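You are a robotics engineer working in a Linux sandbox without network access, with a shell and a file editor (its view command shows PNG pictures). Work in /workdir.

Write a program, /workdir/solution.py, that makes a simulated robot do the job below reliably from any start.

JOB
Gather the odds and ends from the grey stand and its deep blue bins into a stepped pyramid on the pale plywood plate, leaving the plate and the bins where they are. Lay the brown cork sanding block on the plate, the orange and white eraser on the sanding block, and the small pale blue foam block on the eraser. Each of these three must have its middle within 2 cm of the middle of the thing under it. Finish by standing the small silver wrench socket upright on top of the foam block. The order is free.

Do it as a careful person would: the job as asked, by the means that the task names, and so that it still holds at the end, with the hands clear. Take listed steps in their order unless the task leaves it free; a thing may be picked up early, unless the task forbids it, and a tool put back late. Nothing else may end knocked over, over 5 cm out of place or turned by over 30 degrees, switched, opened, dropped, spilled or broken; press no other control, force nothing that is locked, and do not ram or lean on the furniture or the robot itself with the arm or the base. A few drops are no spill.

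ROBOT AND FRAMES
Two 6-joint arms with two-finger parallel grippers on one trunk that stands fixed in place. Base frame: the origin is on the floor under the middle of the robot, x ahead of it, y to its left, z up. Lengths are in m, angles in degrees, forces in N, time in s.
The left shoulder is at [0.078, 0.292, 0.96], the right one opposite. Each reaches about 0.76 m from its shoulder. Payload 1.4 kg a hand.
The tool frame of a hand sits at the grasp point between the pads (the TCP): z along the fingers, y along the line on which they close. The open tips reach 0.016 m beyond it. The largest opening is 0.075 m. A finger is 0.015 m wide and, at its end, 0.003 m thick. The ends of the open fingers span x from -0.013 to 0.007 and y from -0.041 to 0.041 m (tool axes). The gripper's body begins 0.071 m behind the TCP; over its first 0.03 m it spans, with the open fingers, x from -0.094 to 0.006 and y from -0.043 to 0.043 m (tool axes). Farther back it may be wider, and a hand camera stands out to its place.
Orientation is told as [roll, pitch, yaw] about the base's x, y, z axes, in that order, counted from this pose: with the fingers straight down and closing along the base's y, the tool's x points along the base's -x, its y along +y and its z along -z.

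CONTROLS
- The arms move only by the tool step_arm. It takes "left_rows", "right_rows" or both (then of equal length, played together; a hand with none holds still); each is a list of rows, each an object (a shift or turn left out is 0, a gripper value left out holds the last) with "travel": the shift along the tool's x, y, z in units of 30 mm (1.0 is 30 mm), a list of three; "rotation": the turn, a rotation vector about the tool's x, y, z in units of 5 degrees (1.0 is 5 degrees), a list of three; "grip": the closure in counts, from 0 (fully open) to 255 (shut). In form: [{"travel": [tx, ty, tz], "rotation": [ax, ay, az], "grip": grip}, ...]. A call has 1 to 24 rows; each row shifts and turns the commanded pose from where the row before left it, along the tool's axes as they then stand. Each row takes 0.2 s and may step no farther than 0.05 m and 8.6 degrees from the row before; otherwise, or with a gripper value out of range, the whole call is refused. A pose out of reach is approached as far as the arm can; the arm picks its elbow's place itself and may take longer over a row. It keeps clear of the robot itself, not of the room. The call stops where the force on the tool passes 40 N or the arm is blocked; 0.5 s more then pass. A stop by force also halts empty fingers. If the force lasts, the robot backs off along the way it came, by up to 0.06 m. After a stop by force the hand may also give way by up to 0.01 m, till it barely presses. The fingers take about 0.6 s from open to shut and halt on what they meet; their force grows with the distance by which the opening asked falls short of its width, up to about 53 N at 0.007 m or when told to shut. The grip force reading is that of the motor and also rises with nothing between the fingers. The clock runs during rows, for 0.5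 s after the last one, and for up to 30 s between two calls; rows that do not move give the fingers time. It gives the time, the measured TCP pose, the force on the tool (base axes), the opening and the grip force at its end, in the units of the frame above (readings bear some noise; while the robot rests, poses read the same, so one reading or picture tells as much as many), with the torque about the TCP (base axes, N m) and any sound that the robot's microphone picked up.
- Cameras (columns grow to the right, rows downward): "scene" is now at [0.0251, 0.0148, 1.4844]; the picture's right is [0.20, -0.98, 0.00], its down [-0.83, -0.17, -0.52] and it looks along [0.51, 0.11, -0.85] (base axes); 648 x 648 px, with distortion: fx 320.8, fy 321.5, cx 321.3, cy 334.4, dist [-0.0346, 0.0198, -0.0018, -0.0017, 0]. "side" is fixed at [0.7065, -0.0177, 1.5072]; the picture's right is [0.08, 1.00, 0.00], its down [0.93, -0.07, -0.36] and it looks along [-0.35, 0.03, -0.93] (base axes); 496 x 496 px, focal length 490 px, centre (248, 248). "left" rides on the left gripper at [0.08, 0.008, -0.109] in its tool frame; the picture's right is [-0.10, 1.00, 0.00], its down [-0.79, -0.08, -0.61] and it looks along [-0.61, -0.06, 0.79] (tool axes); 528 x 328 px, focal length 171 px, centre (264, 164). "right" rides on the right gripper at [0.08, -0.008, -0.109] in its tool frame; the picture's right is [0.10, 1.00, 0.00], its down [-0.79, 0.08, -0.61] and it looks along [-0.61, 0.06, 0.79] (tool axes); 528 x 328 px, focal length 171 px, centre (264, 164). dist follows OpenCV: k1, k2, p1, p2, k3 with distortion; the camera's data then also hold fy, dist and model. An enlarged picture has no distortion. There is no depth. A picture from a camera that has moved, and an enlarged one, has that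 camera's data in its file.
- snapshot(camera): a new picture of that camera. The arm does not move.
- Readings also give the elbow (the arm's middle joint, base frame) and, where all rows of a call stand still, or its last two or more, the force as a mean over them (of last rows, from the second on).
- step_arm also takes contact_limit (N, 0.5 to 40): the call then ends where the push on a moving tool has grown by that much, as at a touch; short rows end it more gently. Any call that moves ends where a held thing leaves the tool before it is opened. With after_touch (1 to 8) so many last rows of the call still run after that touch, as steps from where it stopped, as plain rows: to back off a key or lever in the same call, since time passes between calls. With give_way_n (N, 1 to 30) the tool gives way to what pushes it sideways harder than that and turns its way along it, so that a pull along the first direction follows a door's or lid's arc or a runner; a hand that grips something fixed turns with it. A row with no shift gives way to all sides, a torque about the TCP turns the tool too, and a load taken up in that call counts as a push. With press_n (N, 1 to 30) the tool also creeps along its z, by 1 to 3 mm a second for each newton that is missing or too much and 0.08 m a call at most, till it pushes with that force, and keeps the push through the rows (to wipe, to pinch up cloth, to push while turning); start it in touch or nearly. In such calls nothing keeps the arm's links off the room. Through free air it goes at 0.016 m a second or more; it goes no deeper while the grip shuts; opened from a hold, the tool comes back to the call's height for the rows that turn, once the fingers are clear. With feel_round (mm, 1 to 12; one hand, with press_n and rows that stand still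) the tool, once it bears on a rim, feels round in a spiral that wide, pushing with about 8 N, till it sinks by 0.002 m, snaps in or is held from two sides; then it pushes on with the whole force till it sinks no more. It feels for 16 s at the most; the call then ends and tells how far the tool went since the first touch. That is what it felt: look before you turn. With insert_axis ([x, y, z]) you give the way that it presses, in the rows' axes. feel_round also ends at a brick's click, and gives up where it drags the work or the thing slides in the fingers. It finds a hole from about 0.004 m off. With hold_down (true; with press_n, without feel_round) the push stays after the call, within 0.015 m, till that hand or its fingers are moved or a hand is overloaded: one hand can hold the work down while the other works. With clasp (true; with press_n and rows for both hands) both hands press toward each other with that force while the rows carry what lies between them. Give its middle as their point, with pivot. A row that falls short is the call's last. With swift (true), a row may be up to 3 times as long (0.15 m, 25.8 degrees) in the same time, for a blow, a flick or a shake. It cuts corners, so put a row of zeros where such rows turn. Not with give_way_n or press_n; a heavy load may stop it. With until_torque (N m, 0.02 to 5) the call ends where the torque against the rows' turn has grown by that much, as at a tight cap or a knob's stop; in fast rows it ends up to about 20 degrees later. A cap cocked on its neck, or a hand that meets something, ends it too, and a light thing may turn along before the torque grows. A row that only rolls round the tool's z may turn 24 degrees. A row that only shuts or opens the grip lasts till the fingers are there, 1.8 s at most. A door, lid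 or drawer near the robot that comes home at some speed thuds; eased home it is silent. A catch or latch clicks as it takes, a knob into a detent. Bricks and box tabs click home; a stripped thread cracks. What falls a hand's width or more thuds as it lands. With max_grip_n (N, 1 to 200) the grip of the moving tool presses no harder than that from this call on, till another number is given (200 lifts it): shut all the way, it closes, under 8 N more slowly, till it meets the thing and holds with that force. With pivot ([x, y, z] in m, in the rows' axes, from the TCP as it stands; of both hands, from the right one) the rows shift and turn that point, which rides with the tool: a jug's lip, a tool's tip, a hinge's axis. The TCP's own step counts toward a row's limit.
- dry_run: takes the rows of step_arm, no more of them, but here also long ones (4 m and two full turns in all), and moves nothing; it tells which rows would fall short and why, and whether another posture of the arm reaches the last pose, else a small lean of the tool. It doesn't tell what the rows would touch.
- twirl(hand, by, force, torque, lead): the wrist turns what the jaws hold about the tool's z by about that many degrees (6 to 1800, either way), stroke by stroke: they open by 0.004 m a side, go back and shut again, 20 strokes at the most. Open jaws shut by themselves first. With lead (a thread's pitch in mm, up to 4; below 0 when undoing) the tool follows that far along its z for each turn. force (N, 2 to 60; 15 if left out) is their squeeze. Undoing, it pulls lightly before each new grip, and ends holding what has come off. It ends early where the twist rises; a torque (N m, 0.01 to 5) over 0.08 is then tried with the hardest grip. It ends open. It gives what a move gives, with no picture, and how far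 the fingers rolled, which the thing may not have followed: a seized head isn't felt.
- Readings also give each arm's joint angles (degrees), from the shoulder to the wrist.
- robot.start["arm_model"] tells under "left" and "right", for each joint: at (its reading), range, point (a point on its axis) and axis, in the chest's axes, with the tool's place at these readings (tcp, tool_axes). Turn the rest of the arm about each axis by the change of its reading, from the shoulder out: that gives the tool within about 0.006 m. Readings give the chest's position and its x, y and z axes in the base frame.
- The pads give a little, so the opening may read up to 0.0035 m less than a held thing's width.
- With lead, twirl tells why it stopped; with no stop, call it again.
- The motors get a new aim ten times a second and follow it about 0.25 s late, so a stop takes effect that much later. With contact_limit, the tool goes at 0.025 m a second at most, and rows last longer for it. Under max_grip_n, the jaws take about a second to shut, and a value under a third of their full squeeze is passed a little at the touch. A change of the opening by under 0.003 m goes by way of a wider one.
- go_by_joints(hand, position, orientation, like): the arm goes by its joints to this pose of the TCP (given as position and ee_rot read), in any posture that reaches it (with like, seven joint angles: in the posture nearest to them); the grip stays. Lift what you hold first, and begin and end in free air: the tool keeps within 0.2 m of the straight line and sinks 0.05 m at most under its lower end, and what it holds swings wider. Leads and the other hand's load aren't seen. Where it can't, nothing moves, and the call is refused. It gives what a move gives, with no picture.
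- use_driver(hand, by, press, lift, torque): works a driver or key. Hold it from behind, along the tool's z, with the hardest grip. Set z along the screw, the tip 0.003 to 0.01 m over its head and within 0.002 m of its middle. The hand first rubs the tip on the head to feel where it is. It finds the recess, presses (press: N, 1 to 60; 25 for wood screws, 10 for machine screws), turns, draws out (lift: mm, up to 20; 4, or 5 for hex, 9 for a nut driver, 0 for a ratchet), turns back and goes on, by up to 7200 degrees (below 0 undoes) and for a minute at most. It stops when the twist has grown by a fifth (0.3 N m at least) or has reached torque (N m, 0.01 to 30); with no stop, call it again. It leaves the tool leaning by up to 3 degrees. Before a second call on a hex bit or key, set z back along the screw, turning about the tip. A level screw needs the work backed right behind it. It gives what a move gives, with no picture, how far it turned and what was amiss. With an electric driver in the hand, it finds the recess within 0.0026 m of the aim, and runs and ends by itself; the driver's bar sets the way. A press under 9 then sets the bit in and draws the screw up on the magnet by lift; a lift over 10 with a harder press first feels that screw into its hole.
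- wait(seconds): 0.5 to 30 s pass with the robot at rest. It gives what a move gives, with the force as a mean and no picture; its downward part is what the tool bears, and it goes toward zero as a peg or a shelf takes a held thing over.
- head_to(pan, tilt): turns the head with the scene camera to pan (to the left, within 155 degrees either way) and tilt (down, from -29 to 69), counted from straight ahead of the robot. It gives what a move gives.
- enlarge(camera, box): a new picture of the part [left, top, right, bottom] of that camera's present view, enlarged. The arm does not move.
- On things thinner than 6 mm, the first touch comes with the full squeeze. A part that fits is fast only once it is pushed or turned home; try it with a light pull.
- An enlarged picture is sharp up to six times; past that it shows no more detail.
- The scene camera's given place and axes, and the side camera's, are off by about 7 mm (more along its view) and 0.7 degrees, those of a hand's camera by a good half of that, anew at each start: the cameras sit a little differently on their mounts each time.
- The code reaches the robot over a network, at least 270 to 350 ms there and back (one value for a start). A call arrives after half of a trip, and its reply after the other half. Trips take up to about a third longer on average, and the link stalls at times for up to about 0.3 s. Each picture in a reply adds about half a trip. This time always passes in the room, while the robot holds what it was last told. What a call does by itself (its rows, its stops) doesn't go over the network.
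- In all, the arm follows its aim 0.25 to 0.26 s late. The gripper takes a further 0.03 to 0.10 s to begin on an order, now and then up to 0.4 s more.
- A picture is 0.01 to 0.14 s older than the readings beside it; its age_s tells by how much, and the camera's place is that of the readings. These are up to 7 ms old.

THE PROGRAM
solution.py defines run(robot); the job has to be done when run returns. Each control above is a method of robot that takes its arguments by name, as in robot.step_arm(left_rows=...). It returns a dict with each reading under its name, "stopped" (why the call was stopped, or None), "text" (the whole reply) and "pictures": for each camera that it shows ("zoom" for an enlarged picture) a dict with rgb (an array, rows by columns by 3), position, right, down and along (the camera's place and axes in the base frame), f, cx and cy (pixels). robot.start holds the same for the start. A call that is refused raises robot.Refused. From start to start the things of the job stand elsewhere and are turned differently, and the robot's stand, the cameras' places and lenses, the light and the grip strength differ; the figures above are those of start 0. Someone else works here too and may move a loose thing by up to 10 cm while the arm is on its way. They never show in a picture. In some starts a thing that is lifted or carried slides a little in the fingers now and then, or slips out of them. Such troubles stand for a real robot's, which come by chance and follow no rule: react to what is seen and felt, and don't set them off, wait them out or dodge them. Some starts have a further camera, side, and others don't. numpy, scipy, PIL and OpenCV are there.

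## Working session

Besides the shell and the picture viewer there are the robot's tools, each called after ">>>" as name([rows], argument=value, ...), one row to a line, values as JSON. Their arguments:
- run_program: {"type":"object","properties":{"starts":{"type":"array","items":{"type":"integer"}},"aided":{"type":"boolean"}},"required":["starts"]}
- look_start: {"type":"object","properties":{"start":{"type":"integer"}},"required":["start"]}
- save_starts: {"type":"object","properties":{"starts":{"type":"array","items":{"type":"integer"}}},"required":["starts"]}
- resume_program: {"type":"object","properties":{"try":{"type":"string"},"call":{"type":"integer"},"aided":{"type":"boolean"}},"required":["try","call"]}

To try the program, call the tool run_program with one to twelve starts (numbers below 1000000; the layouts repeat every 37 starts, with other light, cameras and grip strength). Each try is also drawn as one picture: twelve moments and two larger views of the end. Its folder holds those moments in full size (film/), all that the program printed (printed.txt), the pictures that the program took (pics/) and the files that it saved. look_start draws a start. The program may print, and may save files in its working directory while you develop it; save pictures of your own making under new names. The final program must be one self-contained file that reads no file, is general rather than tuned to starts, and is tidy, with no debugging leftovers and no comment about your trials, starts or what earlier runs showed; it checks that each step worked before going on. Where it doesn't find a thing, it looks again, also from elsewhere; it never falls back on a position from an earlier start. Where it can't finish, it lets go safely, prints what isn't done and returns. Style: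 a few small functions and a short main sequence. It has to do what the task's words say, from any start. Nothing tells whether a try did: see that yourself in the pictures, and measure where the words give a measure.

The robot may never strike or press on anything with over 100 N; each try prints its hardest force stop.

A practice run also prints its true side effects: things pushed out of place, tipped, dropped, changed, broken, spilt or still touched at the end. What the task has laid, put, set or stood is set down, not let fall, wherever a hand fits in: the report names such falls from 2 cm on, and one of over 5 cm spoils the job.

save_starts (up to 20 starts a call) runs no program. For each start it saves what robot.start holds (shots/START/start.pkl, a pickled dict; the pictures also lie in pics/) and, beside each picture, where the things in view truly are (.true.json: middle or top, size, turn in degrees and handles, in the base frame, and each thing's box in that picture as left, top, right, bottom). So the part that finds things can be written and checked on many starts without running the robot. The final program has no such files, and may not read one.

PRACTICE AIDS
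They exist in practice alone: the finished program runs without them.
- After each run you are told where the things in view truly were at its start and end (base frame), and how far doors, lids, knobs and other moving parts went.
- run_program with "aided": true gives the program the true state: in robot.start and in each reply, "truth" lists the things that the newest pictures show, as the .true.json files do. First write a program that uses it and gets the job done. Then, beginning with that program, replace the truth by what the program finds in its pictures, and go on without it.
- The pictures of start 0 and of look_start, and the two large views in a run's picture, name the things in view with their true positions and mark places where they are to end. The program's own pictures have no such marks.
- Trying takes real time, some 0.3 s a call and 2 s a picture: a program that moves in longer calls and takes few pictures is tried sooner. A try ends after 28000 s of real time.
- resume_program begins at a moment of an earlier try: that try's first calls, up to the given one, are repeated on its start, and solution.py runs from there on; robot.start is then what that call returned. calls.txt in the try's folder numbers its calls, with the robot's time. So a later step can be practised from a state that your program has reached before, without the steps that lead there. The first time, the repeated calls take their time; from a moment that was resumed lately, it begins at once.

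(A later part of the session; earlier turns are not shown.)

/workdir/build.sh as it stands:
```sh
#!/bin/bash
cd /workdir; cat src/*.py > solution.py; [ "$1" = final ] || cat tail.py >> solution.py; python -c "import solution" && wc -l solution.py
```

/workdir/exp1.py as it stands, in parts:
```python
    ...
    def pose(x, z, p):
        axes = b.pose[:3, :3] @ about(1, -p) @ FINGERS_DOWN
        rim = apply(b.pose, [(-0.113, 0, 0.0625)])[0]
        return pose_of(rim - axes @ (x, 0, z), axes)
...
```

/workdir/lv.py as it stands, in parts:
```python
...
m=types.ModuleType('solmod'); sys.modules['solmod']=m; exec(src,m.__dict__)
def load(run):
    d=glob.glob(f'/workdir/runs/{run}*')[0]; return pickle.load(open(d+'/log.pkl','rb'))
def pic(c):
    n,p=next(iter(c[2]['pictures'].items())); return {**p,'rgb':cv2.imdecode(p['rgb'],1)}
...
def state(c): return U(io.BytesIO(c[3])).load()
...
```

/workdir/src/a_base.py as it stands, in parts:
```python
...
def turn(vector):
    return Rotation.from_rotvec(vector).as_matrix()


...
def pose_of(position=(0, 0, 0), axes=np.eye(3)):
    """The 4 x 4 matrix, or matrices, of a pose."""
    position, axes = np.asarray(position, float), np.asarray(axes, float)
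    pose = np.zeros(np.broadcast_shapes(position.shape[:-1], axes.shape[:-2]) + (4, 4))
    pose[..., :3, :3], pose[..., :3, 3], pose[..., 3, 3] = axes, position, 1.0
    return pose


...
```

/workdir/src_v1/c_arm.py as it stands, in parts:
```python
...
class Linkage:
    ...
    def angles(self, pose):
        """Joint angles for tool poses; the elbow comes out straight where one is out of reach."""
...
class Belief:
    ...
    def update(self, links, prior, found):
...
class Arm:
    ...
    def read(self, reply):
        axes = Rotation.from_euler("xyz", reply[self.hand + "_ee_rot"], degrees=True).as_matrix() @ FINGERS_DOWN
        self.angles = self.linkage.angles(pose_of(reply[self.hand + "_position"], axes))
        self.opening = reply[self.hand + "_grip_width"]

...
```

```bash
cd /workdir && cat > t20.py <<'E'
from lv import *
g=m.__dict__; globals().update({k:v for k,v in g.items() if not k.startswith('__') and k not in('load','sheet')})
np.set_printoptions(precision=2,suppress=True,linewidth=200)
calls,fits=load('010_start7')
c=state(calls[112]); arm=c.arms[1]; print('white',arm.white,'offs',arm.offsets.value,'fric',arm.friction,'sag',arm.sag)
for n,px in((112,[(255,133),(265,140),(270,148),(262,160),(290,120),(250,170)]),(110,[]),(120,[(295,120),(293,128),(310,100)])):
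    p=pic(calls[n])
    for x,y in px:
        r=p['rgb'][y-1:y+2,x-1:x+2].reshape(-1,3).mean(0)/arm.white; l=np.log(r+1); print(n,(x,y),r.round(),(l[0]-l[1]).round(2),(l[2]-l[1]).round(2))
c=state(calls[86]); arm=c.arms[1]; L=arm.linkage; cmd=L.pose(arm.aim)
for n in range(87,104):
    name,k,r,_=calls[n]
    if name!='step_arm': continue
    for row in k['right_rows']:
        cmd=cmd@pose_of(np.array(row.get('travel',[0,0,0]))*.03,turn(np.radians(5*np.array(row.get('rotation',[0,0,0])))))
    arm.read(r); print(n,len(k['right_rows']),'cmd',L.angles(cmd),'cmd-meas',L.angles(cmd)-arm.angles, r['text'][:0], [x for x in r['text'].split('\n') if 'short' in x or 'reach' in x])
E
python t20.py
```

```text
white [1.02 1.   1.03] offs [ 0.62 -0.04 -0.09 -2.17 -0.14  2.11] fric [0.32 0.53 0.35 0.09 0.28 0.18] sag [ 0.02  0.2  -0.13 -0.51 -0.13  0.02]
112 (255, 133) [38. 47. 61.] -0.2 0.26
112 (265, 140) [36. 45. 62.] -0.2 0.32
112 (270, 148) [40. 49. 64.] -0.21 0.27
112 (262, 160) [ 53.  68. 106.] -0.25 0.43
112 (290, 120) [14. 25. 53.] -0.56 0.73
112 (250, 170) [ 62.  81. 126.] -0.27 0.44
120 (295, 120) [ 86.  98. 103.] -0.13 0.05
120 (293, 128) [102. 116. 123.] -0.13 0.06
120 (310, 100) [29. 35. 54.] -0.18 0.41
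87 3 cmd [10.39 -9.62 28.87 62.57 -1.79 55.88] cmd-meas [ 0.32  0.68 -0.16  0.01  0.1  -0.2 ]  []
89 2 cmd [10.46 -9.31 28.77 61.51 -2.05 56.76] cmd-meas [ 0.31 -0.1   1.04 -1.15 -0.09  0.43]  []
90 2 cmd [ 10.49 -10.99  29.44  60.58  -2.08  56.85] cmd-meas [ 0.24 -1.08 -0.46  0.21 -0.15  0.38]  []
91 2 cmd [ 10.24 -11.23  27.91  61.83  -2.11  56.81] cmd-meas [ 0.07 -0.74 -0.67  0.39 -0.09  0.13]  []
92 3 cmd [ 10.39 -10.08  29.01  61.28  -1.94  56.09] cmd-meas [ 0.16  0.16  1.   -0.82  0.04 -0.39]  []
93 4 cmd [10.25 -5.87 26.23 58.82 -1.92 56.07] cmd-meas [ 0.01  1.77 -1.84  1.17  0.05 -0.22]  []
95 2 cmd [10.06 -4.75 25.51 60.2  -1.93 56.73] cmd-meas [-0.11  0.65 -0.2   0.19  0.12  0.06]  []
96 4 cmd [10.21 -0.28 22.21 58.85 -1.68 56.14] cmd-meas [ 0.02  0.42  0.25 -1.03  0.14 -0.16]  []
98 3 cmd [10.26 -1.65 23.09 58.86 -2.03 56.6 ] cmd-meas [ 0.14 -0.32 -0.69  0.3  -0.16  0.1 ]  []
99 3 cmd [10.44 -0.29 22.22 58.88 -2.03 56.52] cmd-meas [ 0.19  0.91 -0.98  0.22 -0.13 -0.07]  []
100 2 cmd [10.23 -0.29 22.22 58.87 -2.03 56.17] cmd-meas [ 0.11  0.82 -0.93  0.55 -0.13 -0.07]  []
101 2 cmd [10.23 -0.29 22.22 58.87 -2.03 56.17] cmd-meas [ 0.12  0.54 -1.03  0.57 -0.15  0.01]  []
102 2 cmd [10.23 -0.29 22.22 58.87 -2.03 56.17] cmd-meas [ 0.12  0.54 -1.03  0.57 -0.15  0.01]  []
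103 6 cmd [ 10.14 -11.62  30.71  61.93  -1.93  55.87] cmd-meas [ 0.04 -1.26  0.6   0.17 -0.05  0.03]  []
```

```bash
cd /workdir && ./build.sh && wc -l src/*.py tail.py && cat src/a_base.py src/b_view.py
```

```text
1626 solution.py
  278 src/a_base.py
  189 src/b_view.py
  257 src/c_arm.py
  186 src/d_cell.py
  279 src/e_plan.py
  322 src/f_work.py
  115 tail.py
 1626 total
"""Stack cork block, eraser, foam block and wrench socket on the plywood plate.

The head camera surveys the stand. The hand cameras then guide every grip and every
set-down, and the same pictures calibrate the arms, whose readings are off by degrees.
"""
import contextlib
import functools
import itertools
from collections import namedtuple

import cv2
import numpy as np
from scipy.spatial.transform import Rotation

UP = np.array([0.0, 0.0, 1.0])
STAND_TOP = 0.600
WORK_AREA = np.array([(0.20, -0.58), (0.82, 0.48)])
STACK = ["plate", "block", "eraser", "foam", "socket"]
SIZES = {"plate": (0.160, 0.090, 0.012), "block": (0.110, 0.062, 0.030),
         "eraser": (0.062, 0.022, 0.012), "foam": (0.035, 0.025, 0.022),
         "socket": (0.0185, 0.0185, 0.028), "bin": (0.235, 0.150, 0.125)}
ROUNDING = {"plate": 0.0, "block": 0.003, "eraser": 0.001, "foam": 0.0005, "bin": 0.002}
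BIN_FLOOR = 0.004
# A bin's walls as (low corner, high corner); the low front wall is at +x.
BIN_WALLS = [((-0.1175, -0.075, -0.0625), (0.1175, -0.072, 0.0625)),
             ((-0.1175, 0.072, -0.0625), (0.1175, 0.075, 0.0625)),
             ((-0.1175, -0.075, -0.0625), (-0.1090, 0.075, 0.0625)),
             ((0.1135, -0.075, -0.0625), (0.1175, 0.075, 0.0))]

WIDEST = 0.075
FINGERS_DOWN = np.diag([-1.0, 1.0, -1.0])
# Sections of a finger in the tool frame: z, least x, greatest x, thickness.
FINGER = np.array([(0.016, -0.010, 0.005, 0.0043), (-0.008, -0.028, 0.005, 0.0081),
                   (-0.02, -0.037, 0.005, 0.0123), (-0.04, -0.058, 0.006, 0.0197),
                   (-0.06, -0.094, 0.007, 0.026), (-0.075, -0.094, 0.007, 0.026)])


class Trouble(Exception):
    """A step did not work out."""


# ---------------------------------------------------------------- geometry

def turn(vector):
    return Rotation.from_rotvec(vector).as_matrix()


def turn_vector(matrix):
    return Rotation.from_matrix(matrix).as_rotvec()


def about(axis, degrees):
    """Rotation, or rotations, about the x (0), y (1) or z (2) axis."""
    angle, i, j = np.radians(degrees), (axis + 1) % 3, (axis + 2) % 3
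    matrix = np.zeros(np.shape(angle) + (3, 3))
    matrix[..., axis, axis] = 1.0
    matrix[..., i, i] = matrix[..., j, j] = np.cos(angle)
    matrix[..., j, i], matrix[..., i, j] = np.sin(angle), -np.sin(angle)
    return matrix


def length(v):
    return np.linalg.norm(v, axis=-1)


def unit(v):
    return v / np.maximum(length(v), 1e-12)[..., None]


def ramp(value, zero, one):
    return np.clip((value - zero) / (one - zero), 0.0, 1.0)


def grid(*axes):
    return np.stack(np.meshgrid(*axes, indexing="ij"), -1).reshape(-1, len(axes)).astype(float)


def pose_of(position=(0, 0, 0), axes=np.eye(3)):
    """The 4 x 4 matrix, or matrices, of a pose."""
    position, axes = np.asarray(position, float), np.asarray(axes, float)
    pose = np.zeros(np.broadcast_shapes(position.shape[:-1], axes.shape[:-2]) + (4, 4))
    pose[..., :3, :3], pose[..., :3, 3], pose[..., 3, 3] = axes, position, 1.0
    return pose


def apply(pose, points):
    return np.asarray(points) @ np.swapaxes(pose[..., :3, :3], -1, -2) + pose[..., None, :3, 3]


def nudged(pose, twist):
    """The pose shifted by twist[:3] and turned about its own origin by twist[3:]."""
    return pose_of(pose[..., :3, 3] + twist[..., :3], turn(twist[..., 3:]) @ pose[..., :3, :3])


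def raised(pose, height):
    return pose_of(pose[..., :3, 3] + height * UP, pose[..., :3, :3])


def twist_between(a, b):
    rotation = b[..., :3, :3] @ np.swapaxes(a[..., :3, :3], -1, -2)
    return np.concatenate([b[..., :3, 3] - a[..., :3, 3], turn_vector(rotation)], -1)


def straight(a, b, count=20):
    return nudged(a, np.linspace(0, 1, count)[:, None] * twist_between(a, b))


def lever(arm):
    """Turns a twist about one point into the same motion told about a point `arm` away."""
    matrix = np.eye(6)
    matrix[:3, 3:] = np.cross(np.eye(3), arm).T
    return matrix


def spread(shift, height, tilt, yaw):
    """Covariance of a twist from standard deviations in metres and degrees."""
    return np.diag(np.r_[shift, shift, height, np.radians([tilt, tilt, yaw])] ** 2)


def hidden_by(boxes, eye, points):
    """Which points lie behind or inside one of the boxes, each (pose, half size)."""
    hidden = np.zeros(len(points), bool)
    for pose, half in boxes:
        start = (eye - pose[:3, 3]) @ pose[:3, :3]
        way = (points - eye) @ pose[:3, :3] + 1e-12
        a, b = (-half - start) / way, (half - start) / way
        enter, leave = np.minimum(a, b).max(1), np.maximum(a, b).min(1)
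        hidden |= (enter < leave) & (enter < 1) & (leave > 0)
    return hidden


def distance_to(boxes, points):
    """Distance of each point from the nearest box; negative inside."""
    least = np.ones(points.shape[:-1], np.float32)
    low, high = points.reshape(-1, 3).min(0), points.reshape(-1, 3).max(0)
    for pose, half in boxes:
        reach = np.abs(pose[:3, :3]) @ half + 0.04
        if np.all(pose[:3, 3] + reach > low) and np.all(pose[:3, 3] - reach < high):
            x, y, z = (np.abs(points @ np.float32(axis) - float(pose[:3, 3] @ axis)) - float(size)
                       for axis, size in zip(pose[:3, :3].T, half))
            outside = np.sqrt(np.maximum(x, 0) ** 2 + np.maximum(y, 0) ** 2 + np.maximum(z, 0) ** 2)
            least = np.minimum(least, outside + np.minimum(np.maximum(np.maximum(x, y), z), 0))
    return least


# ---------------------------------------------------------------- shapes

class Thing:
    """A box of known size. The pose is that of its middle."""

    def __init__(self, kind, pose):
        self.kind, self.pose = kind, pose
        self.half = np.array(SIZES[kind]) / 2

    def correct(self, twist):
        self.pose = nudged(self.pose, twist)

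    @property
    def middle(self):
        return self.pose[:3, 3]

    @property
    def top(self):
        return self.middle[2] + self.extent(UP)

    @property
    def foot(self):
        return self.middle[2] - self.extent(UP)

    def extent(self, way):
        """How far it reaches from its middle in a direction."""
        return np.abs(way @ self.pose[:3, :3]) @ self.half

    def covers(self, points, margin=0.0):
        """Whether it is over or under the points."""
        offset = (points - self.middle) * (1, 1, 0)
        return np.all(np.abs(offset @ self.pose[:3, :3]) < self.half + margin, -1)

    def boxes(self, grow=0.0):
        return [(self.pose, self.half + grow)]

    def outline(self, eye, pose):
        """Short pieces (n x 2 x 3) of the edges seen from eye and, on the silhouette, the way out."""
        pieces, outward = [], []
        for a, b, out in self.edges((eye - pose[:3, 3]) @ pose[:3, :3]):
            cuts = np.linspace(a, b, int(np.clip(length(b - a) / 0.012, 1, 6)) + 1)
            pieces += list(zip(cuts, cuts[1:]))
            outward += [out] * (len(cuts) - 1)
        return apply(pose, np.array(pieces)), np.array(outward) @ pose[:3, :3].T

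    def edges(self, eye):
        radius = ROUNDING[self.kind]
        for along, signs in itertools.product(range(3), grid((-1, 1), (-1, 1))):
            normals = np.eye(3)[[(along + 1) % 3, (along + 2) % 3]] * signs[:, None]
            corner, way = normals.sum(0), np.eye(3)[along]
            middle = corner * (self.half - radius)
            facing = normals @ (eye - middle) > 0
            if facing.any() and not (facing.all() and self.kind == "block"):
                out = corner if facing.all() else np.cross(way, eye - middle)
                middle = middle + radius * unit(out) * np.sign(out @ corner)
                reach = way * (self.half - radius - 0.001)
                yield middle - reach, middle + reach, corner * (not facing.all())

    def marks(self, eye, pose, gap):
        """Points that should show its own colour from eye, and points that should not."""
        pieces, outward = self.outline(eye, pose)
        outer = outward.any(1)
        a, b = pieces[outer, 0], pieces[outer, 1]
        out = unit(np.cross(b - a, eye - a))
        out *= np.sign((outward[outer] * out).sum(1, keepdims=True))
        depth = min(0.012, 0.7 * np.median(self.half))
        inside, outside = (np.vstack([a + part * (b - a) + side * (gap + away * depth) * out
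                                      for part, away in ((0.2, 0.0), (0.8, 0.35), (0.5, 1.0))]) for side in (-1, 1))
        if self.kind == "eraser":
            along = (inside - pose[:3, 3]) @ pose[:3, 0] / self.half[0]
            inside, outside = inside[along < 0.2], np.vstack([outside, inside[along > 0.5]])
        return inside, outside


class Bin(Thing):
    """An open box with a low front wall."""

    def boxes(self, grow=0.0):
        return [(self.pose @ pose_of(np.add(low, high) / 2), np.subtract(high, low) / 2 + grow)
                for low, high in BIN_WALLS]

    def edges(self, eye):
        for a, b, out in super().edges(np.r_[eye[:2], max(eye[2], self.half[2] + 0.001)]):
            low_rim = min(a[2], b[2]) > 0 and min(a[0], b[0]) > 0
            yield (a * (1, 1, 0), b * (1, 1, 0), out) if low_rim else (a, b, out)


class Tube(Thing):
    """The socket: a cylinder along z with a dark hole."""

    def extent(self, way):
        local = np.abs(way @ self.pose[:3, :3])
        return self.half[0] * np.hypot(local[0], local[1]) + self.half[2] * local[2]

    def edges(self, eye):
        radius, end = self.half[0], UP * self.half[2] * np.sign(eye[2])
        ring = about(2, np.degrees(np.arctan2(eye[1], eye[0])) + np.arange(-90, 271, 30))[:, :, 0]
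        end_in_view = abs(eye[2]) - self.half[2] > 0.2 * length(eye)
        for k, (a, b) in enumerate(zip(1.02 * radius * ring, 1.02 * radius * ring[1:])):
            if k < 6:
                yield a - end, b - end, a - end
            if k < 6 or end_in_view:
                yield a + end, b + end, (a + end) * (k >= 6 or not end_in_view)
            if end_in_view:
                yield 0.76 * a + end, 0.76 * b + end, 0 * a
        for side in ring[[0, 6]] * radius:
            yield side - 0.9 * end, side + 0.9 * end, side

    def marks(self, eye, pose, gap):
        end = UP * self.half[2] * np.sign((eye - pose[:3, 3]) @ pose[:3, 2])
        ring = about(2, np.arange(0, 360, 20))[:, :, 0]
        return [apply(pose, np.vstack([radius * ring for radius in radii]) + end)
                for radii in ((0.002, 0.005), (0.0085, 0.012))]


class Fingers(Thing):
    """Both fingers as the hand's own camera sees them."""

    def __init__(self, opening, pose):
        self.kind, self.pose, self.half = "fingers", pose, np.full(3, 0.004)
        z, back, front, thickness = FINGER.T
        sections = [np.c_[x, opening / 2 + y, z] for x in (back, front) for y in (0 * z + 0.001, thickness)]
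        self.corners = np.array([np.multiply(sections, (1, side, 1)) for side in (1, -1)])

    def edges(self, eye):
        for (inner, _, tip, outer), out in zip(self.corners, np.array([(0, 1, 0), (0, -1, 0)])):
            yield tip[0] - 0.001 * out, outer[0] - 0.001 * out, UP
            yield from ((a, b, -out) for a, b in zip(inner, inner[1:3]))
            yield from ((a, b, out) for a, b in zip(outer, outer[1:4]))


def make_thing(kind, pose):
    return {"bin": Bin, "socket": Tube}.get(kind, Thing)(kind, pose)


# ---------------------------------------------------------------- pictures

Fit = namedtuple("Fit", "twist information contrast strength")
NO_FIT = Fit(np.zeros(6), np.zeros((6, 6)), 0.0, 0.0)


def sample(image, pixels):
    """Bilinear samples of an image; NaN outside it."""
    flat = np.asarray(pixels, np.float32).reshape(-1, 2)
    padded = np.vstack([flat, np.zeros((-len(flat) % 512 + 512, 2), np.float32)]).reshape(-1, 512, 2)
    values = cv2.remap(image, padded, None, cv2.INTER_LINEAR, borderValue=(np.nan,) * 4)
    return values.reshape((-1,) + image.shape[2:])[:len(flat)].reshape(np.shape(pixels)[:-1] + image.shape[2:])


def mean_of_known(values, axis, least):
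    """Mean that skips NaN; NaN itself where fewer than `least` values are known."""
    known = np.isfinite(values).sum(axis)
    return np.where(known >= least, np.nansum(values, axis) / np.maximum(known, 1), np.nan)


def camera_pose(picture):
    left, _, right = np.linalg.svd(np.array([picture["right"], picture["down"], picture["along"]]).T)
    return pose_of(picture["position"], left @ right)


class View:
    """One picture with the best known pose of its camera (x right, y down, z ahead)."""

    def __init__(self, picture, pose):
        self.pose, self.focal = pose, picture["f"]
        self.centre = np.array([picture["cx"], picture["cy"]]) - 0.5
        self.rgb = np.array(picture["rgb"], np.float32)
        self.masked = np.zeros(self.rgb.shape[:2], np.uint8)
        self.shades, self.logs, self.maps = None, None, {}

    @property
    def eye(self):
        return self.pose[:3, 3]

    def pixels(self, points):
        local = (points - self.eye) @ self.pose[:3, :3]
        return local[..., :2] / np.maximum(local[..., 2:], 1e-4) * self.focal + self.centre

    def scale(self, point):
        """Pixels per metre at a point."""
        return self.focal / max((point - self.eye) @ self.pose[:3, 2], 0.02)

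    def mask(self, points):
        """Ignore the part of the picture that these points enclose."""
        hull = cv2.convexHull(np.int32(np.clip(self.pixels(points), -4000, 4000).round()))
        cv2.fillConvexPoly(self.masked, hull, 1)
        cv2.polylines(self.masked, [hull], True, 1, 5)
        for image in (self.shades, self.logs):
            image[self.masked > 0] = np.nan
        self.maps = {}

    def balance(self, spot, white):
        """Takes out the colour cast, judged by the grey stand near a spot. Gives that cast."""
        near = np.linspace(-0.16, 0.16, 40)
        colours = sample(cv2.blur(self.rgb, (3, 3)), self.pixels(grid(spot[0] + near, spot[1] + near, [STAND_TOP])))
        colours = colours[np.nan_to_num(colours[:, 1]) > 90]
        tints = colours / colours[:, 1:2]
        for window in (0.14, 0.08, 0.05):
            alike = tints[np.abs(tints / (np.ones(3) if white is None else white) - 1).max(1) < window]
            if len(alike) > 150:
                white = np.median(alike, 0)
        rgb = self.rgb / np.float32(1.0 if white is None else white)
        grey = rgb.mean(2, keepdims=True)
        self.shades = cv2.GaussianBlur(np.dstack([grey, 2 * (rgb - grey)]), (0, 0), 0.6)
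        self.logs = np.log(cv2.GaussianBlur(rgb, (0, 0), 1.0) + 1)
        return white

    def likeness(self, kind):
        """For each pixel, how much its colour is that of this kind of thing."""
        if kind not in self.maps:
            red, blue = (self.logs[..., k] - self.logs[..., 1] for k in (0, 2))
            light = self.logs[..., 1]
            self.maps[kind] = np.float32({
                "plate": lambda: ramp(blue, -0.08, -0.16) * ramp(red, 0.21, 0.15),
                "block": lambda: ramp(blue, -0.18, -0.3) * ramp(red, 0.13, 0.2),
                "eraser": lambda: ramp(red, 0.26, 0.38) * ramp(blue, 0.15, -0.05),
                "foam": lambda: ramp(red, -0.03, -0.07) * ramp(blue, 0.26, 0.14) * ramp(blue, -0.12, -0.04),
                "bin": lambda: ramp(blue - red, 0.08, 0.2) * ramp(blue + 2 * red, 0.5, 0.3),
                "stand": lambda: ramp(np.hypot(red, blue), 0.16, 0.08) * ramp(light, 3.6, 4.0),
                "fingers": lambda: -light - 2 * np.hypot(red, blue),
                "socket": lambda: -light - 2 * np.maximum(blue - red, 0)}[kind]())
        return self.maps[kind]

    def contrast(self, kind, inside, outside):
        """How much more the inside pixels look like this kind than the outside ones, row by row."""
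        a, b = (mean_of_known(sample(self.likeness(kind), pixels), -1, max(6, 0.25 * pixels.shape[-2]))
                for pixels in (inside, outside))
        return np.nan_to_num(a - b)


def best_twist(score, start, doubt, prior, weight, count):
    """Random search round `start` for the twist with the best score that the prior allows."""
    chance, shape, inverse = np.random.default_rng(0), np.linalg.cholesky(doubt).T, np.linalg.inv(prior)
    for size in (1.0, 0.6, 0.35, 0.2):
        tries = start + size * np.vstack([np.zeros(6), chance.normal(size=(count, 6)) @ shape])
        scores = score(tries)
        index = np.argmax(scores - weight * ((tries @ inverse) * tries).sum(1))
        start = tries[index]
    return start, scores[index]


def colour_fit(view, thing, boxes, prior):
    """Moves the thing until it covers its own colour in the picture. Gives (twist, contrast)."""
    scale = view.scale(thing.middle)
    marks = [points[~hidden_by(boxes, view.eye, points)] for points in thing.marks(view.eye, thing.pose, 1.5 / scale)]
    if min(map(len, marks)) < 8:
        return np.zeros(6), 0.0
    across = np.hstack([view.pose[:3, :2].T, np.zeros((2, 3))])
    reach = 3 * np.sqrt(np.linalg.eigvalsh(across @ prior @ across.T).max()) + 0.002
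    shifts = grid(*[np.linspace(-reach, reach, 2 * int(np.clip(reach / 0.002, 2, 22)) + 1)] * 2)
    contrast = view.contrast(thing.kind, *(view.pixels(points) + scale * shifts[:, None] for points in marks))
    shift = shifts[np.argmax(contrast - 0.08 * (length(shifts) / reach) ** 2)]
    start = prior @ across.T @ np.linalg.solve(across @ prior @ across.T + 1e-7 * np.eye(2), shift)
    doubt = np.linalg.inv(np.linalg.inv(prior) + across.T @ across / min(0.006, 0.3 * np.median(thing.half)) ** 2)

    def score(twists):
        moves = nudged(pose_of(thing.middle), twists)
        return view.contrast(thing.kind, *(view.pixels(apply(moves, points - thing.middle)) for points in marks))

    return best_twist(score, start, doubt, prior, 0.004, 200)


def edge_profiles(view, thing, pose, boxes, offsets):
    """Edge strength across each visible piece of the outline, and how a twist moves each piece."""
    pieces, _ = thing.outline(view.eye, pose)
    middles, ends = pieces.mean(1), view.pixels(pieces)
    way = ends[:, 1] - ends[:, 0]
    across = unit(way)[:, ::-1] * (1, -1)
    marks = ends[:, None, 0] + np.linspace(0.08, 0.92, 7)[:, None] * way[:, None]
    steps = np.r_[offsets[0] - np.array([1.0, 0.5]), offsets, offsets[-1] + np.array([0.5, 1.0])]
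    shades = mean_of_known(sample(view.shades, marks[:, None] + steps[:, None, None] * across[:, None, None]), 2, 4)
    step = length(shades[:, 4:] - shades[:, :-4]) / (np.nan_to_num(shades[..., 0]).max(1)[:, None] + 25)
    seen = np.isfinite(step[:, np.abs(offsets) <= 1]).all(1) & (length(way) > 1.5)
    seen &= ((middles - view.eye) @ view.pose[:3, 2] > 0.02) & ~hidden_by(boxes, view.eye, middles)
    shift = np.stack([((view.pixels(middles + 1e-5 * e) - view.pixels(middles)) * across).sum(1) * 1e5
                      for e in np.eye(3)], 1)
    step = np.nan_to_num(step[seen])
    return step / (step + 0.15), np.hstack([shift, np.cross(middles - pose[:3, 3], shift)])[seen]


def nearest_peaks(profiles, offsets, expected):
    """Place and height of the strongest peak of each profile near where it is expected."""
    before, here, after = profiles[:, :-2], profiles[:, 1:-1], profiles[:, 2:]
    is_peak = (here >= before) & (here > after) & (before > 0) & (after > 0)
    nearness = np.exp(-0.5 * ((offsets[1:-1] - expected[:, None]) / 1.5) ** 2)
    at = np.arange(len(profiles)), np.argmax(here * is_peak * nearness, 1)
    part = 0.5 * (after[at] - before[at]) / np.maximum(2 * here[at] - before[at] - after[at], 1e-6)
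    return offsets[1:-1][at[1]] + 0.5 * np.clip(part, -0.5, 0.5), here[at] * is_peak[at]


def edge_step(profiles, motion, offsets, twist, prior, blur):
    """One round of laying the outline on the edges. Gives (twist, information, edge strength)."""
    inverse, rows = np.linalg.inv(prior), np.arange(len(profiles))

    def score(twists):
        cells = np.round(2 * ((twists - twist) @ motion.T - offsets[0])).astype(int)
        return np.pad(profiles, ((0, 0), (1, 1)))[rows, np.clip(cells + 1, 0, len(offsets) + 1)].sum(1)

    doubt = np.linalg.inv(inverse + 4 * motion.T @ motion / (len(motion) * offsets[-1] ** 2))
    change = best_twist(score, twist, doubt, prior, 0.12, 400)[0] - twist
    peaks, heights = nearest_peaks(profiles, offsets, motion @ change)
    for _ in range(4):
        weights = ramp(heights, 0.15, 0.5) / blur ** 2 / (1 + ((peaks - motion @ change) / (1.5 * blur)) ** 2)
        information = motion.T @ (motion * weights[:, None])
        change = np.linalg.solve(inverse + information, motion.T @ (weights * peaks) - inverse @ twist)
    return twist + change, information / 2, np.mean(heights * (np.abs(peaks - motion @ change) < 2 * blur))


def fit(view, thing, boxes, prior):
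    """Finds the twist, of covariance `prior`, that lays the thing on its image; boxes may hide it."""
    twist, contrast = colour_fit(view, thing, boxes, prior)
    if contrast < 0.2:
        return NO_FIT
    scale = view.scale(thing.middle)
    blur = np.hypot(0.45, scale * (0.002 if thing.kind == "bin" else 0.0006))
    for width in (2.0 + 0.002 * scale, 1.5 + 0.0007 * scale):
        offsets = np.arange(-np.ceil(2 * width), np.ceil(2 * width) + 1) / 2
        profiles, motion = edge_profiles(view, thing, nudged(thing.pose, twist), boxes, offsets)
        if len(profiles) < 4:
            return NO_FIT
        twist, information, strength = edge_step(profiles, motion, offsets, twist, prior, blur)
    return Fit(twist, information, contrast, strength)
```

```bash
cd /workdir && cat src/c_arm.py
```

```text
# ---------------------------------------------------------------- arms and cameras

class Linkage:
    """Kinematics of one arm in degrees: a yaw, three pitches, a yaw and a roll."""
    AXES = (2, 1, 1, 1, 2, 0)
    LEAST_BEND = 7.0

    def __init__(self, start, hand):
        model, joints = start["arm_model"][hand], [0, 1, 3, 4, 5, 6]
        points, axes, ranges, at = (np.array(model[key])[joints] for key in ("point", "axis", "range", "at"))
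        chest = pose_of(start["chest position"], np.transpose(start["chest axes"]))
        points, axes = apply(chest, points), unit(axes @ chest[:3, :3].T)
        tool = chest @ pose_of(model["tcp"], np.transpose(model["tool_axes"]))
        wrist = points[4] + axes[4] * ((points[5] - points[4]) @ axes[4])
        self.base = np.r_[points[0, :2], points[1, 2]]
        self.links = np.r_[0, length(np.diff([self.base, *points[1:4], wrist], axis=0)), 0]
        self.to_tool = pose_of(axes=about(1, 90)) @ pose_of((tool[:3, 3] - wrist) @ tool[:3, :3])
        angles = self.angles(tool)
        signs = np.sign((self.motions(angles)[3:].T * axes).sum(1))
        self.limits = np.sort(angles[:, None] + signs[:, None] * (ranges - at[:, None]), 1)
        self.limits[2, 0] = max(self.limits[2, 0], self.LEAST_BEND)

    def frames(self, angles):
        steps = [pose_of((link, 0, 0), about(axis, angles[..., k]))
                 for k, (link, axis) in enumerate(zip(self.links, self.AXES))]
        return list(itertools.accumulate([pose_of(self.base)] + steps, np.matmul))[1:]

    def pose(self, angles):
        return self.frames(angles)[-1] @ self.to_tool

    def motions(self, angles):
        """The tool's twist for one degree of each joint, as columns."""
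        frames, tool = self.frames(angles), self.pose(angles)[:3, 3]
        axes = np.array([frame[:3, axis] for frame, axis in zip(frames, self.AXES)])
        return np.radians(np.hstack([np.cross(axes, [tool - frame[:3, 3] for frame in frames]), axes])).T

    def angles(self, pose):
        """Joint angles for tool poses; the elbow comes out straight where one is out of reach."""
        _, offset, upper, fore, short, _ = self.links
        wrist = pose @ np.linalg.inv(self.to_tool)
        x, y, z = (wrist[..., k, 3] - self.base[k] for k in range(3))
        yaw = np.arctan2(y, x)
        local = about(2, -np.degrees(yaw)) @ wrist[..., :3, :3]
        pitch = np.pi / 2 - np.arctan2(local[..., 0, 0], -local[..., 2, 0])
        out, down = np.hypot(x, y) - offset - short * np.cos(pitch), -z - short * np.sin(pitch)
        bend = np.arccos(np.clip((out ** 2 + down ** 2 - upper ** 2 - fore ** 2) / (2 * upper * fore), -1, 1))
        shoulder = np.arctan2(down, out) - np.arctan2(fore * np.sin(bend), upper + fore * np.cos(bend))
        return np.degrees(np.stack([yaw, shoulder, bend, pitch - shoulder - bend,
                                    np.arcsin(np.clip(local[..., 1, 0], -1, 1)),
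                                    np.arctan2(-local[..., 1, 2], local[..., 1, 1])], -1))

    def margin(self, angles):
        return np.minimum(angles - self.limits[:, 0], self.limits[:, 1] - angles).min(-1)


class Unknown:
    """Six numbers that the pictures reveal bit by bit."""

    def __init__(self):
        self.value = np.zeros(6)

    def correct(self, change):
        self.value = self.value + change


class Belief:
    """Kalman filter over the things' poses and the robot's errors, six numbers to a part."""

    def __init__(self):
        self.slots, self.covariance = {}, np.zeros((0, 0))

    def loosen(self, part, covariance, keep=1.0):
        """Adds doubt about a part, after keeping only so much of its former error."""
        if part not in self.slots:
            self.slots[part] = slice(len(self.covariance), len(self.covariance) + 6)
            self.covariance = np.pad(self.covariance, (0, 6))
        slot = self.slots[part]
        self.covariance[slot] *= keep
        self.covariance[:, slot] *= keep
        self.covariance[slot, slot] += covariance

    def matrix(self, links):
        matrix = np.zeros((6, len(self.covariance)))
        for part, link in links.items():
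            matrix[:, self.slots[part]] = link
        return matrix

    def doubt(self, links):
        """Covariance of a twist that depends on the parts through the matrices in `links`."""
        return self.matrix(links) @ self.covariance @ self.matrix(links).T

    def update(self, links, prior, found):
        shared = self.covariance @ self.matrix(links).T
        change = shared @ np.linalg.solve(prior, found.twist)
        gain = found.information @ np.linalg.inv(np.eye(6) + prior @ found.information)
        self.covariance = self.covariance - shared @ (gain + gain.T) @ shared.T / 2
        for part, slot in self.slots.items():
            part.correct(change[slot])


class Head:
    """The head camera."""

    def __init__(self, robot, belief):
        self.robot, self.error, self.white = robot, Unknown(), None
        self.picture = robot.start["pictures"]["scene"]
        belief.loosen(self.error, spread(0.007, 0.009, 0.6, 0.6))

    def camera(self):
        return nudged(camera_pose(self.picture), self.error.value)

    def camera_errors(self):
        return {self.error: np.eye(6)}

    def view(self, points):
        """An enlarged picture of the part of the stand that holds these points."""
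        pixels = View(self.picture, self.camera()).pixels(points)
        rows, columns = self.picture["rgb"].shape[:2]
        half = int(np.clip(np.ptp(pixels, axis=0).max() / 2, 54, min(rows, columns) // 2))
        x, y = np.clip((pixels.min(0) + pixels.max(0)) / 2, half, (columns - half, rows - half)).astype(int).tolist()
        reply = self.robot.enlarge(camera="scene", box=[x - half, y - half, x + half, y + half])
        view = View(reply["pictures"]["zoom"], self.camera())
        self.white = view.balance(points.mean(0), self.white)
        return view


class Arm:
    """One arm: where it truly is, and how to get it to a true pose in spite of its friction."""
    FRICTION = np.array([0.23, 0.85, 0.4, 0.3, 0.27, 0.27])  # degrees that a joint stops short
    DRIFT = spread(0.0025, 0.0025, 0.5, 0.5)  # the part of its error that changes with posture

    def __init__(self, robot, hand, belief):
        self.robot, self.hand, self.belief = robot, hand, belief
        self.side = 1 if hand == "left" else -1
        self.linkage = Linkage(robot.start, hand)
        self.offsets, self.drift = Unknown(), Unknown()
        self.read(robot.start)
        self.aim = self.angles
        self.ways, self.friction, self.sag = np.zeros(6), self.FRICTION, np.zeros(6)
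        self.held, self.white, self.mount_known = None, None, False
        picture = robot.start["pictures"][hand]
        self.mount = np.linalg.inv(self.linkage.pose(self.angles)) @ camera_pose(picture)
        self.view(picture, WORK_AREA.mean(0))
        self.forget_errors()

    def forget_errors(self):
        """The joints' offsets tilt the hand by degrees but shift the fingertips only a little."""
        places = pose_of(grid((0.35, 0.55), [0.15 * self.side], [0.65]), FINGERS_DOWN)
        shifts = np.vstack([self.linkage.motions(angles)[:3] for angles in self.linkage.angles(places)])
        information = np.diag(np.array([1.0, 2.0, 3.0, 4.0, 2.0, 2.0]) ** -2) + shifts.T @ shifts / 0.009 ** 2
        for part, covariance in ((self.offsets, np.linalg.inv(information)), (self.drift, self.DRIFT)):
            part.value = np.zeros(6)
            self.belief.loosen(part, covariance, keep=0.0)

    def read(self, reply):
        axes = Rotation.from_euler("xyz", reply[self.hand + "_ee_rot"], degrees=True).as_matrix() @ FINGERS_DOWN
        self.angles = self.linkage.angles(pose_of(reply[self.hand + "_position"], axes))
        self.opening = reply[self.hand + "_grip_width"]

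    def pose_at(self, angles):
        """The tool's true pose at these joint readings."""
        return nudged(self.linkage.pose(angles + self.offsets.value), self.drift.value)

    def angles_for(self, pose):
        return self.linkage.angles(nudged(pose, -self.drift.value)) - self.offsets.value

    def margin(self, pose):
        """Degrees between the joints and their limits at true poses; negative out of reach."""
        angles = self.angles_for(pose)
        return np.minimum(self.linkage.margin(angles), angles[..., 2] + self.offsets.value[2] - Linkage.LEAST_BEND)

    def pose(self):
        return self.pose_at(self.angles)

    def camera(self):
        return self.pose() @ self.mount

    def camera_errors(self):
        to_camera = lever(self.pose()[:3, :3] @ self.mount[:3, 3])
        return {self.offsets: to_camera @ self.linkage.motions(self.angles + self.offsets.value), self.drift: to_camera}

    def view(self, picture, spot):
        """The hand camera's picture in the tool frame. The open fingers tell how the camera sits."""
        view = View(picture, self.camera())
        self.white = view.balance(spot, self.white)
        view.pose, fingers = self.mount, Fingers(self.opening, pose_of())
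        if not self.mount_known and self.opening > WIDEST - 0.002:
            link = -lever(-view.eye)
            found = fit(view, fingers, [], link @ spread(0.0035, 0.0035, 0.4, 0.4) @ link.T)
            self.mount_known = found.strength > 0.55
            if self.mount_known:
                view.pose = self.mount = nudged(self.mount, np.linalg.solve(link, found.twist))
        for finger in fingers.corners:
            view.mask(finger[:, :4].reshape(-1, 3))
            view.mask(finger[:, 3:].reshape(-1, 3))
        view.mask(grid((-0.094, 0.007), (-0.05, 0.05), (-0.058, -0.16)))
        return view

    def step(self, rows, **options):
        """Plays rows. Gives why the robot stopped early, if it did."""
        for first in range(0, len(rows), 24):
            before = self.angles
            reply = self.robot.step_arm(**{self.hand + "_rows": rows[first:first + 24]}, **options)
            self.read(reply)
            keep = np.exp(-np.abs(self.angles - before).max() / 50)
            self.drift.value *= keep
            self.belief.loosen(self.drift, (1 - keep ** 2) * self.DRIFT, keep)
            if reply["stopped"]:
                self.aim = self.angles + self.sag
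                return reply["stopped"]
        return None

    def rows_along(self, aims, pace):
        """Rows that take the command through these joint angles at `pace` metres a row."""
        poses = self.linkage.pose(aims)
        twists = twist_between(poses[:-1], poses[1:])
        effort = np.r_[0, np.maximum(length(twists[:, :3]) / pace, length(twists[:, 3:]) / 0.125).cumsum()]
        marks = np.linspace(0, effort[-1], int(effort[-1]) + 2)
        poses = self.linkage.pose(np.stack([np.interp(marks, effort, joint) for joint in aims.T], 1))
        return [{"travel": (step[:3, 3] / 0.03).tolist(), "rotation": np.degrees(turn_vector(step[:3, :3]) / 5).tolist()}
                for step in np.linalg.inv(poses[:-1]) @ poses[1:]]

    def follow(self, path, pace=0.03, free=True):
        """Moves through joint readings. Each joint is led by its friction, learnt in free air."""
        aims = [self.aim]
        for before, angles in zip([self.angles, *path], path):
            self.ways = np.clip(self.ways + (angles - before) / 0.08, -1, 1)
            aims.append(np.clip(angles + self.ways * self.friction + self.sag, *(self.linkage.limits + (-3, 0)).T))
        self.aim = aims[-1]
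        stopped = self.step(self.rows_along(np.array(aims), pace) + [{}])
        if stopped:
            raise Trouble(f"the {self.hand} arm stopped: {stopped}")
        miss = path[-1] - self.angles
        if free and np.abs(miss).max() < 2.5:
            self.sag = self.sag + 0.5 * miss
            self.friction = np.clip(self.friction + 0.2 * miss * self.ways, 0.3 * self.FRICTION, 1.6 * self.FRICTION)

    def move(self, goal, pace=0.015, free=True):
        """Straight to a true pose."""
        path = straight(self.pose(), goal)
        if self.margin(path[-1]) < -2:
            raise Trouble(f"the {self.hand} arm cannot reach there")
        self.follow(self.angles_for(path[1:]), pace, free)

    def settle(self, goal, tolerance, free=True):
        """Corrects until the tool is within `tolerance` of the goal sideways, twice that in height."""
        for _ in range(4):
            if length((self.pose() - goal)[:3, 3] * (1, 1, 0.5)) < tolerance:
                break
            self.move(goal, free=free)

    def grip(self, opening, force=200):
        stopped = self.step([{"grip": round(255 * (1 - opening / WIDEST))}, {}], max_grip_n=force)
        if stopped:
            raise Trouble(f"the {self.hand} fingers stopped: {stopped}")
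```

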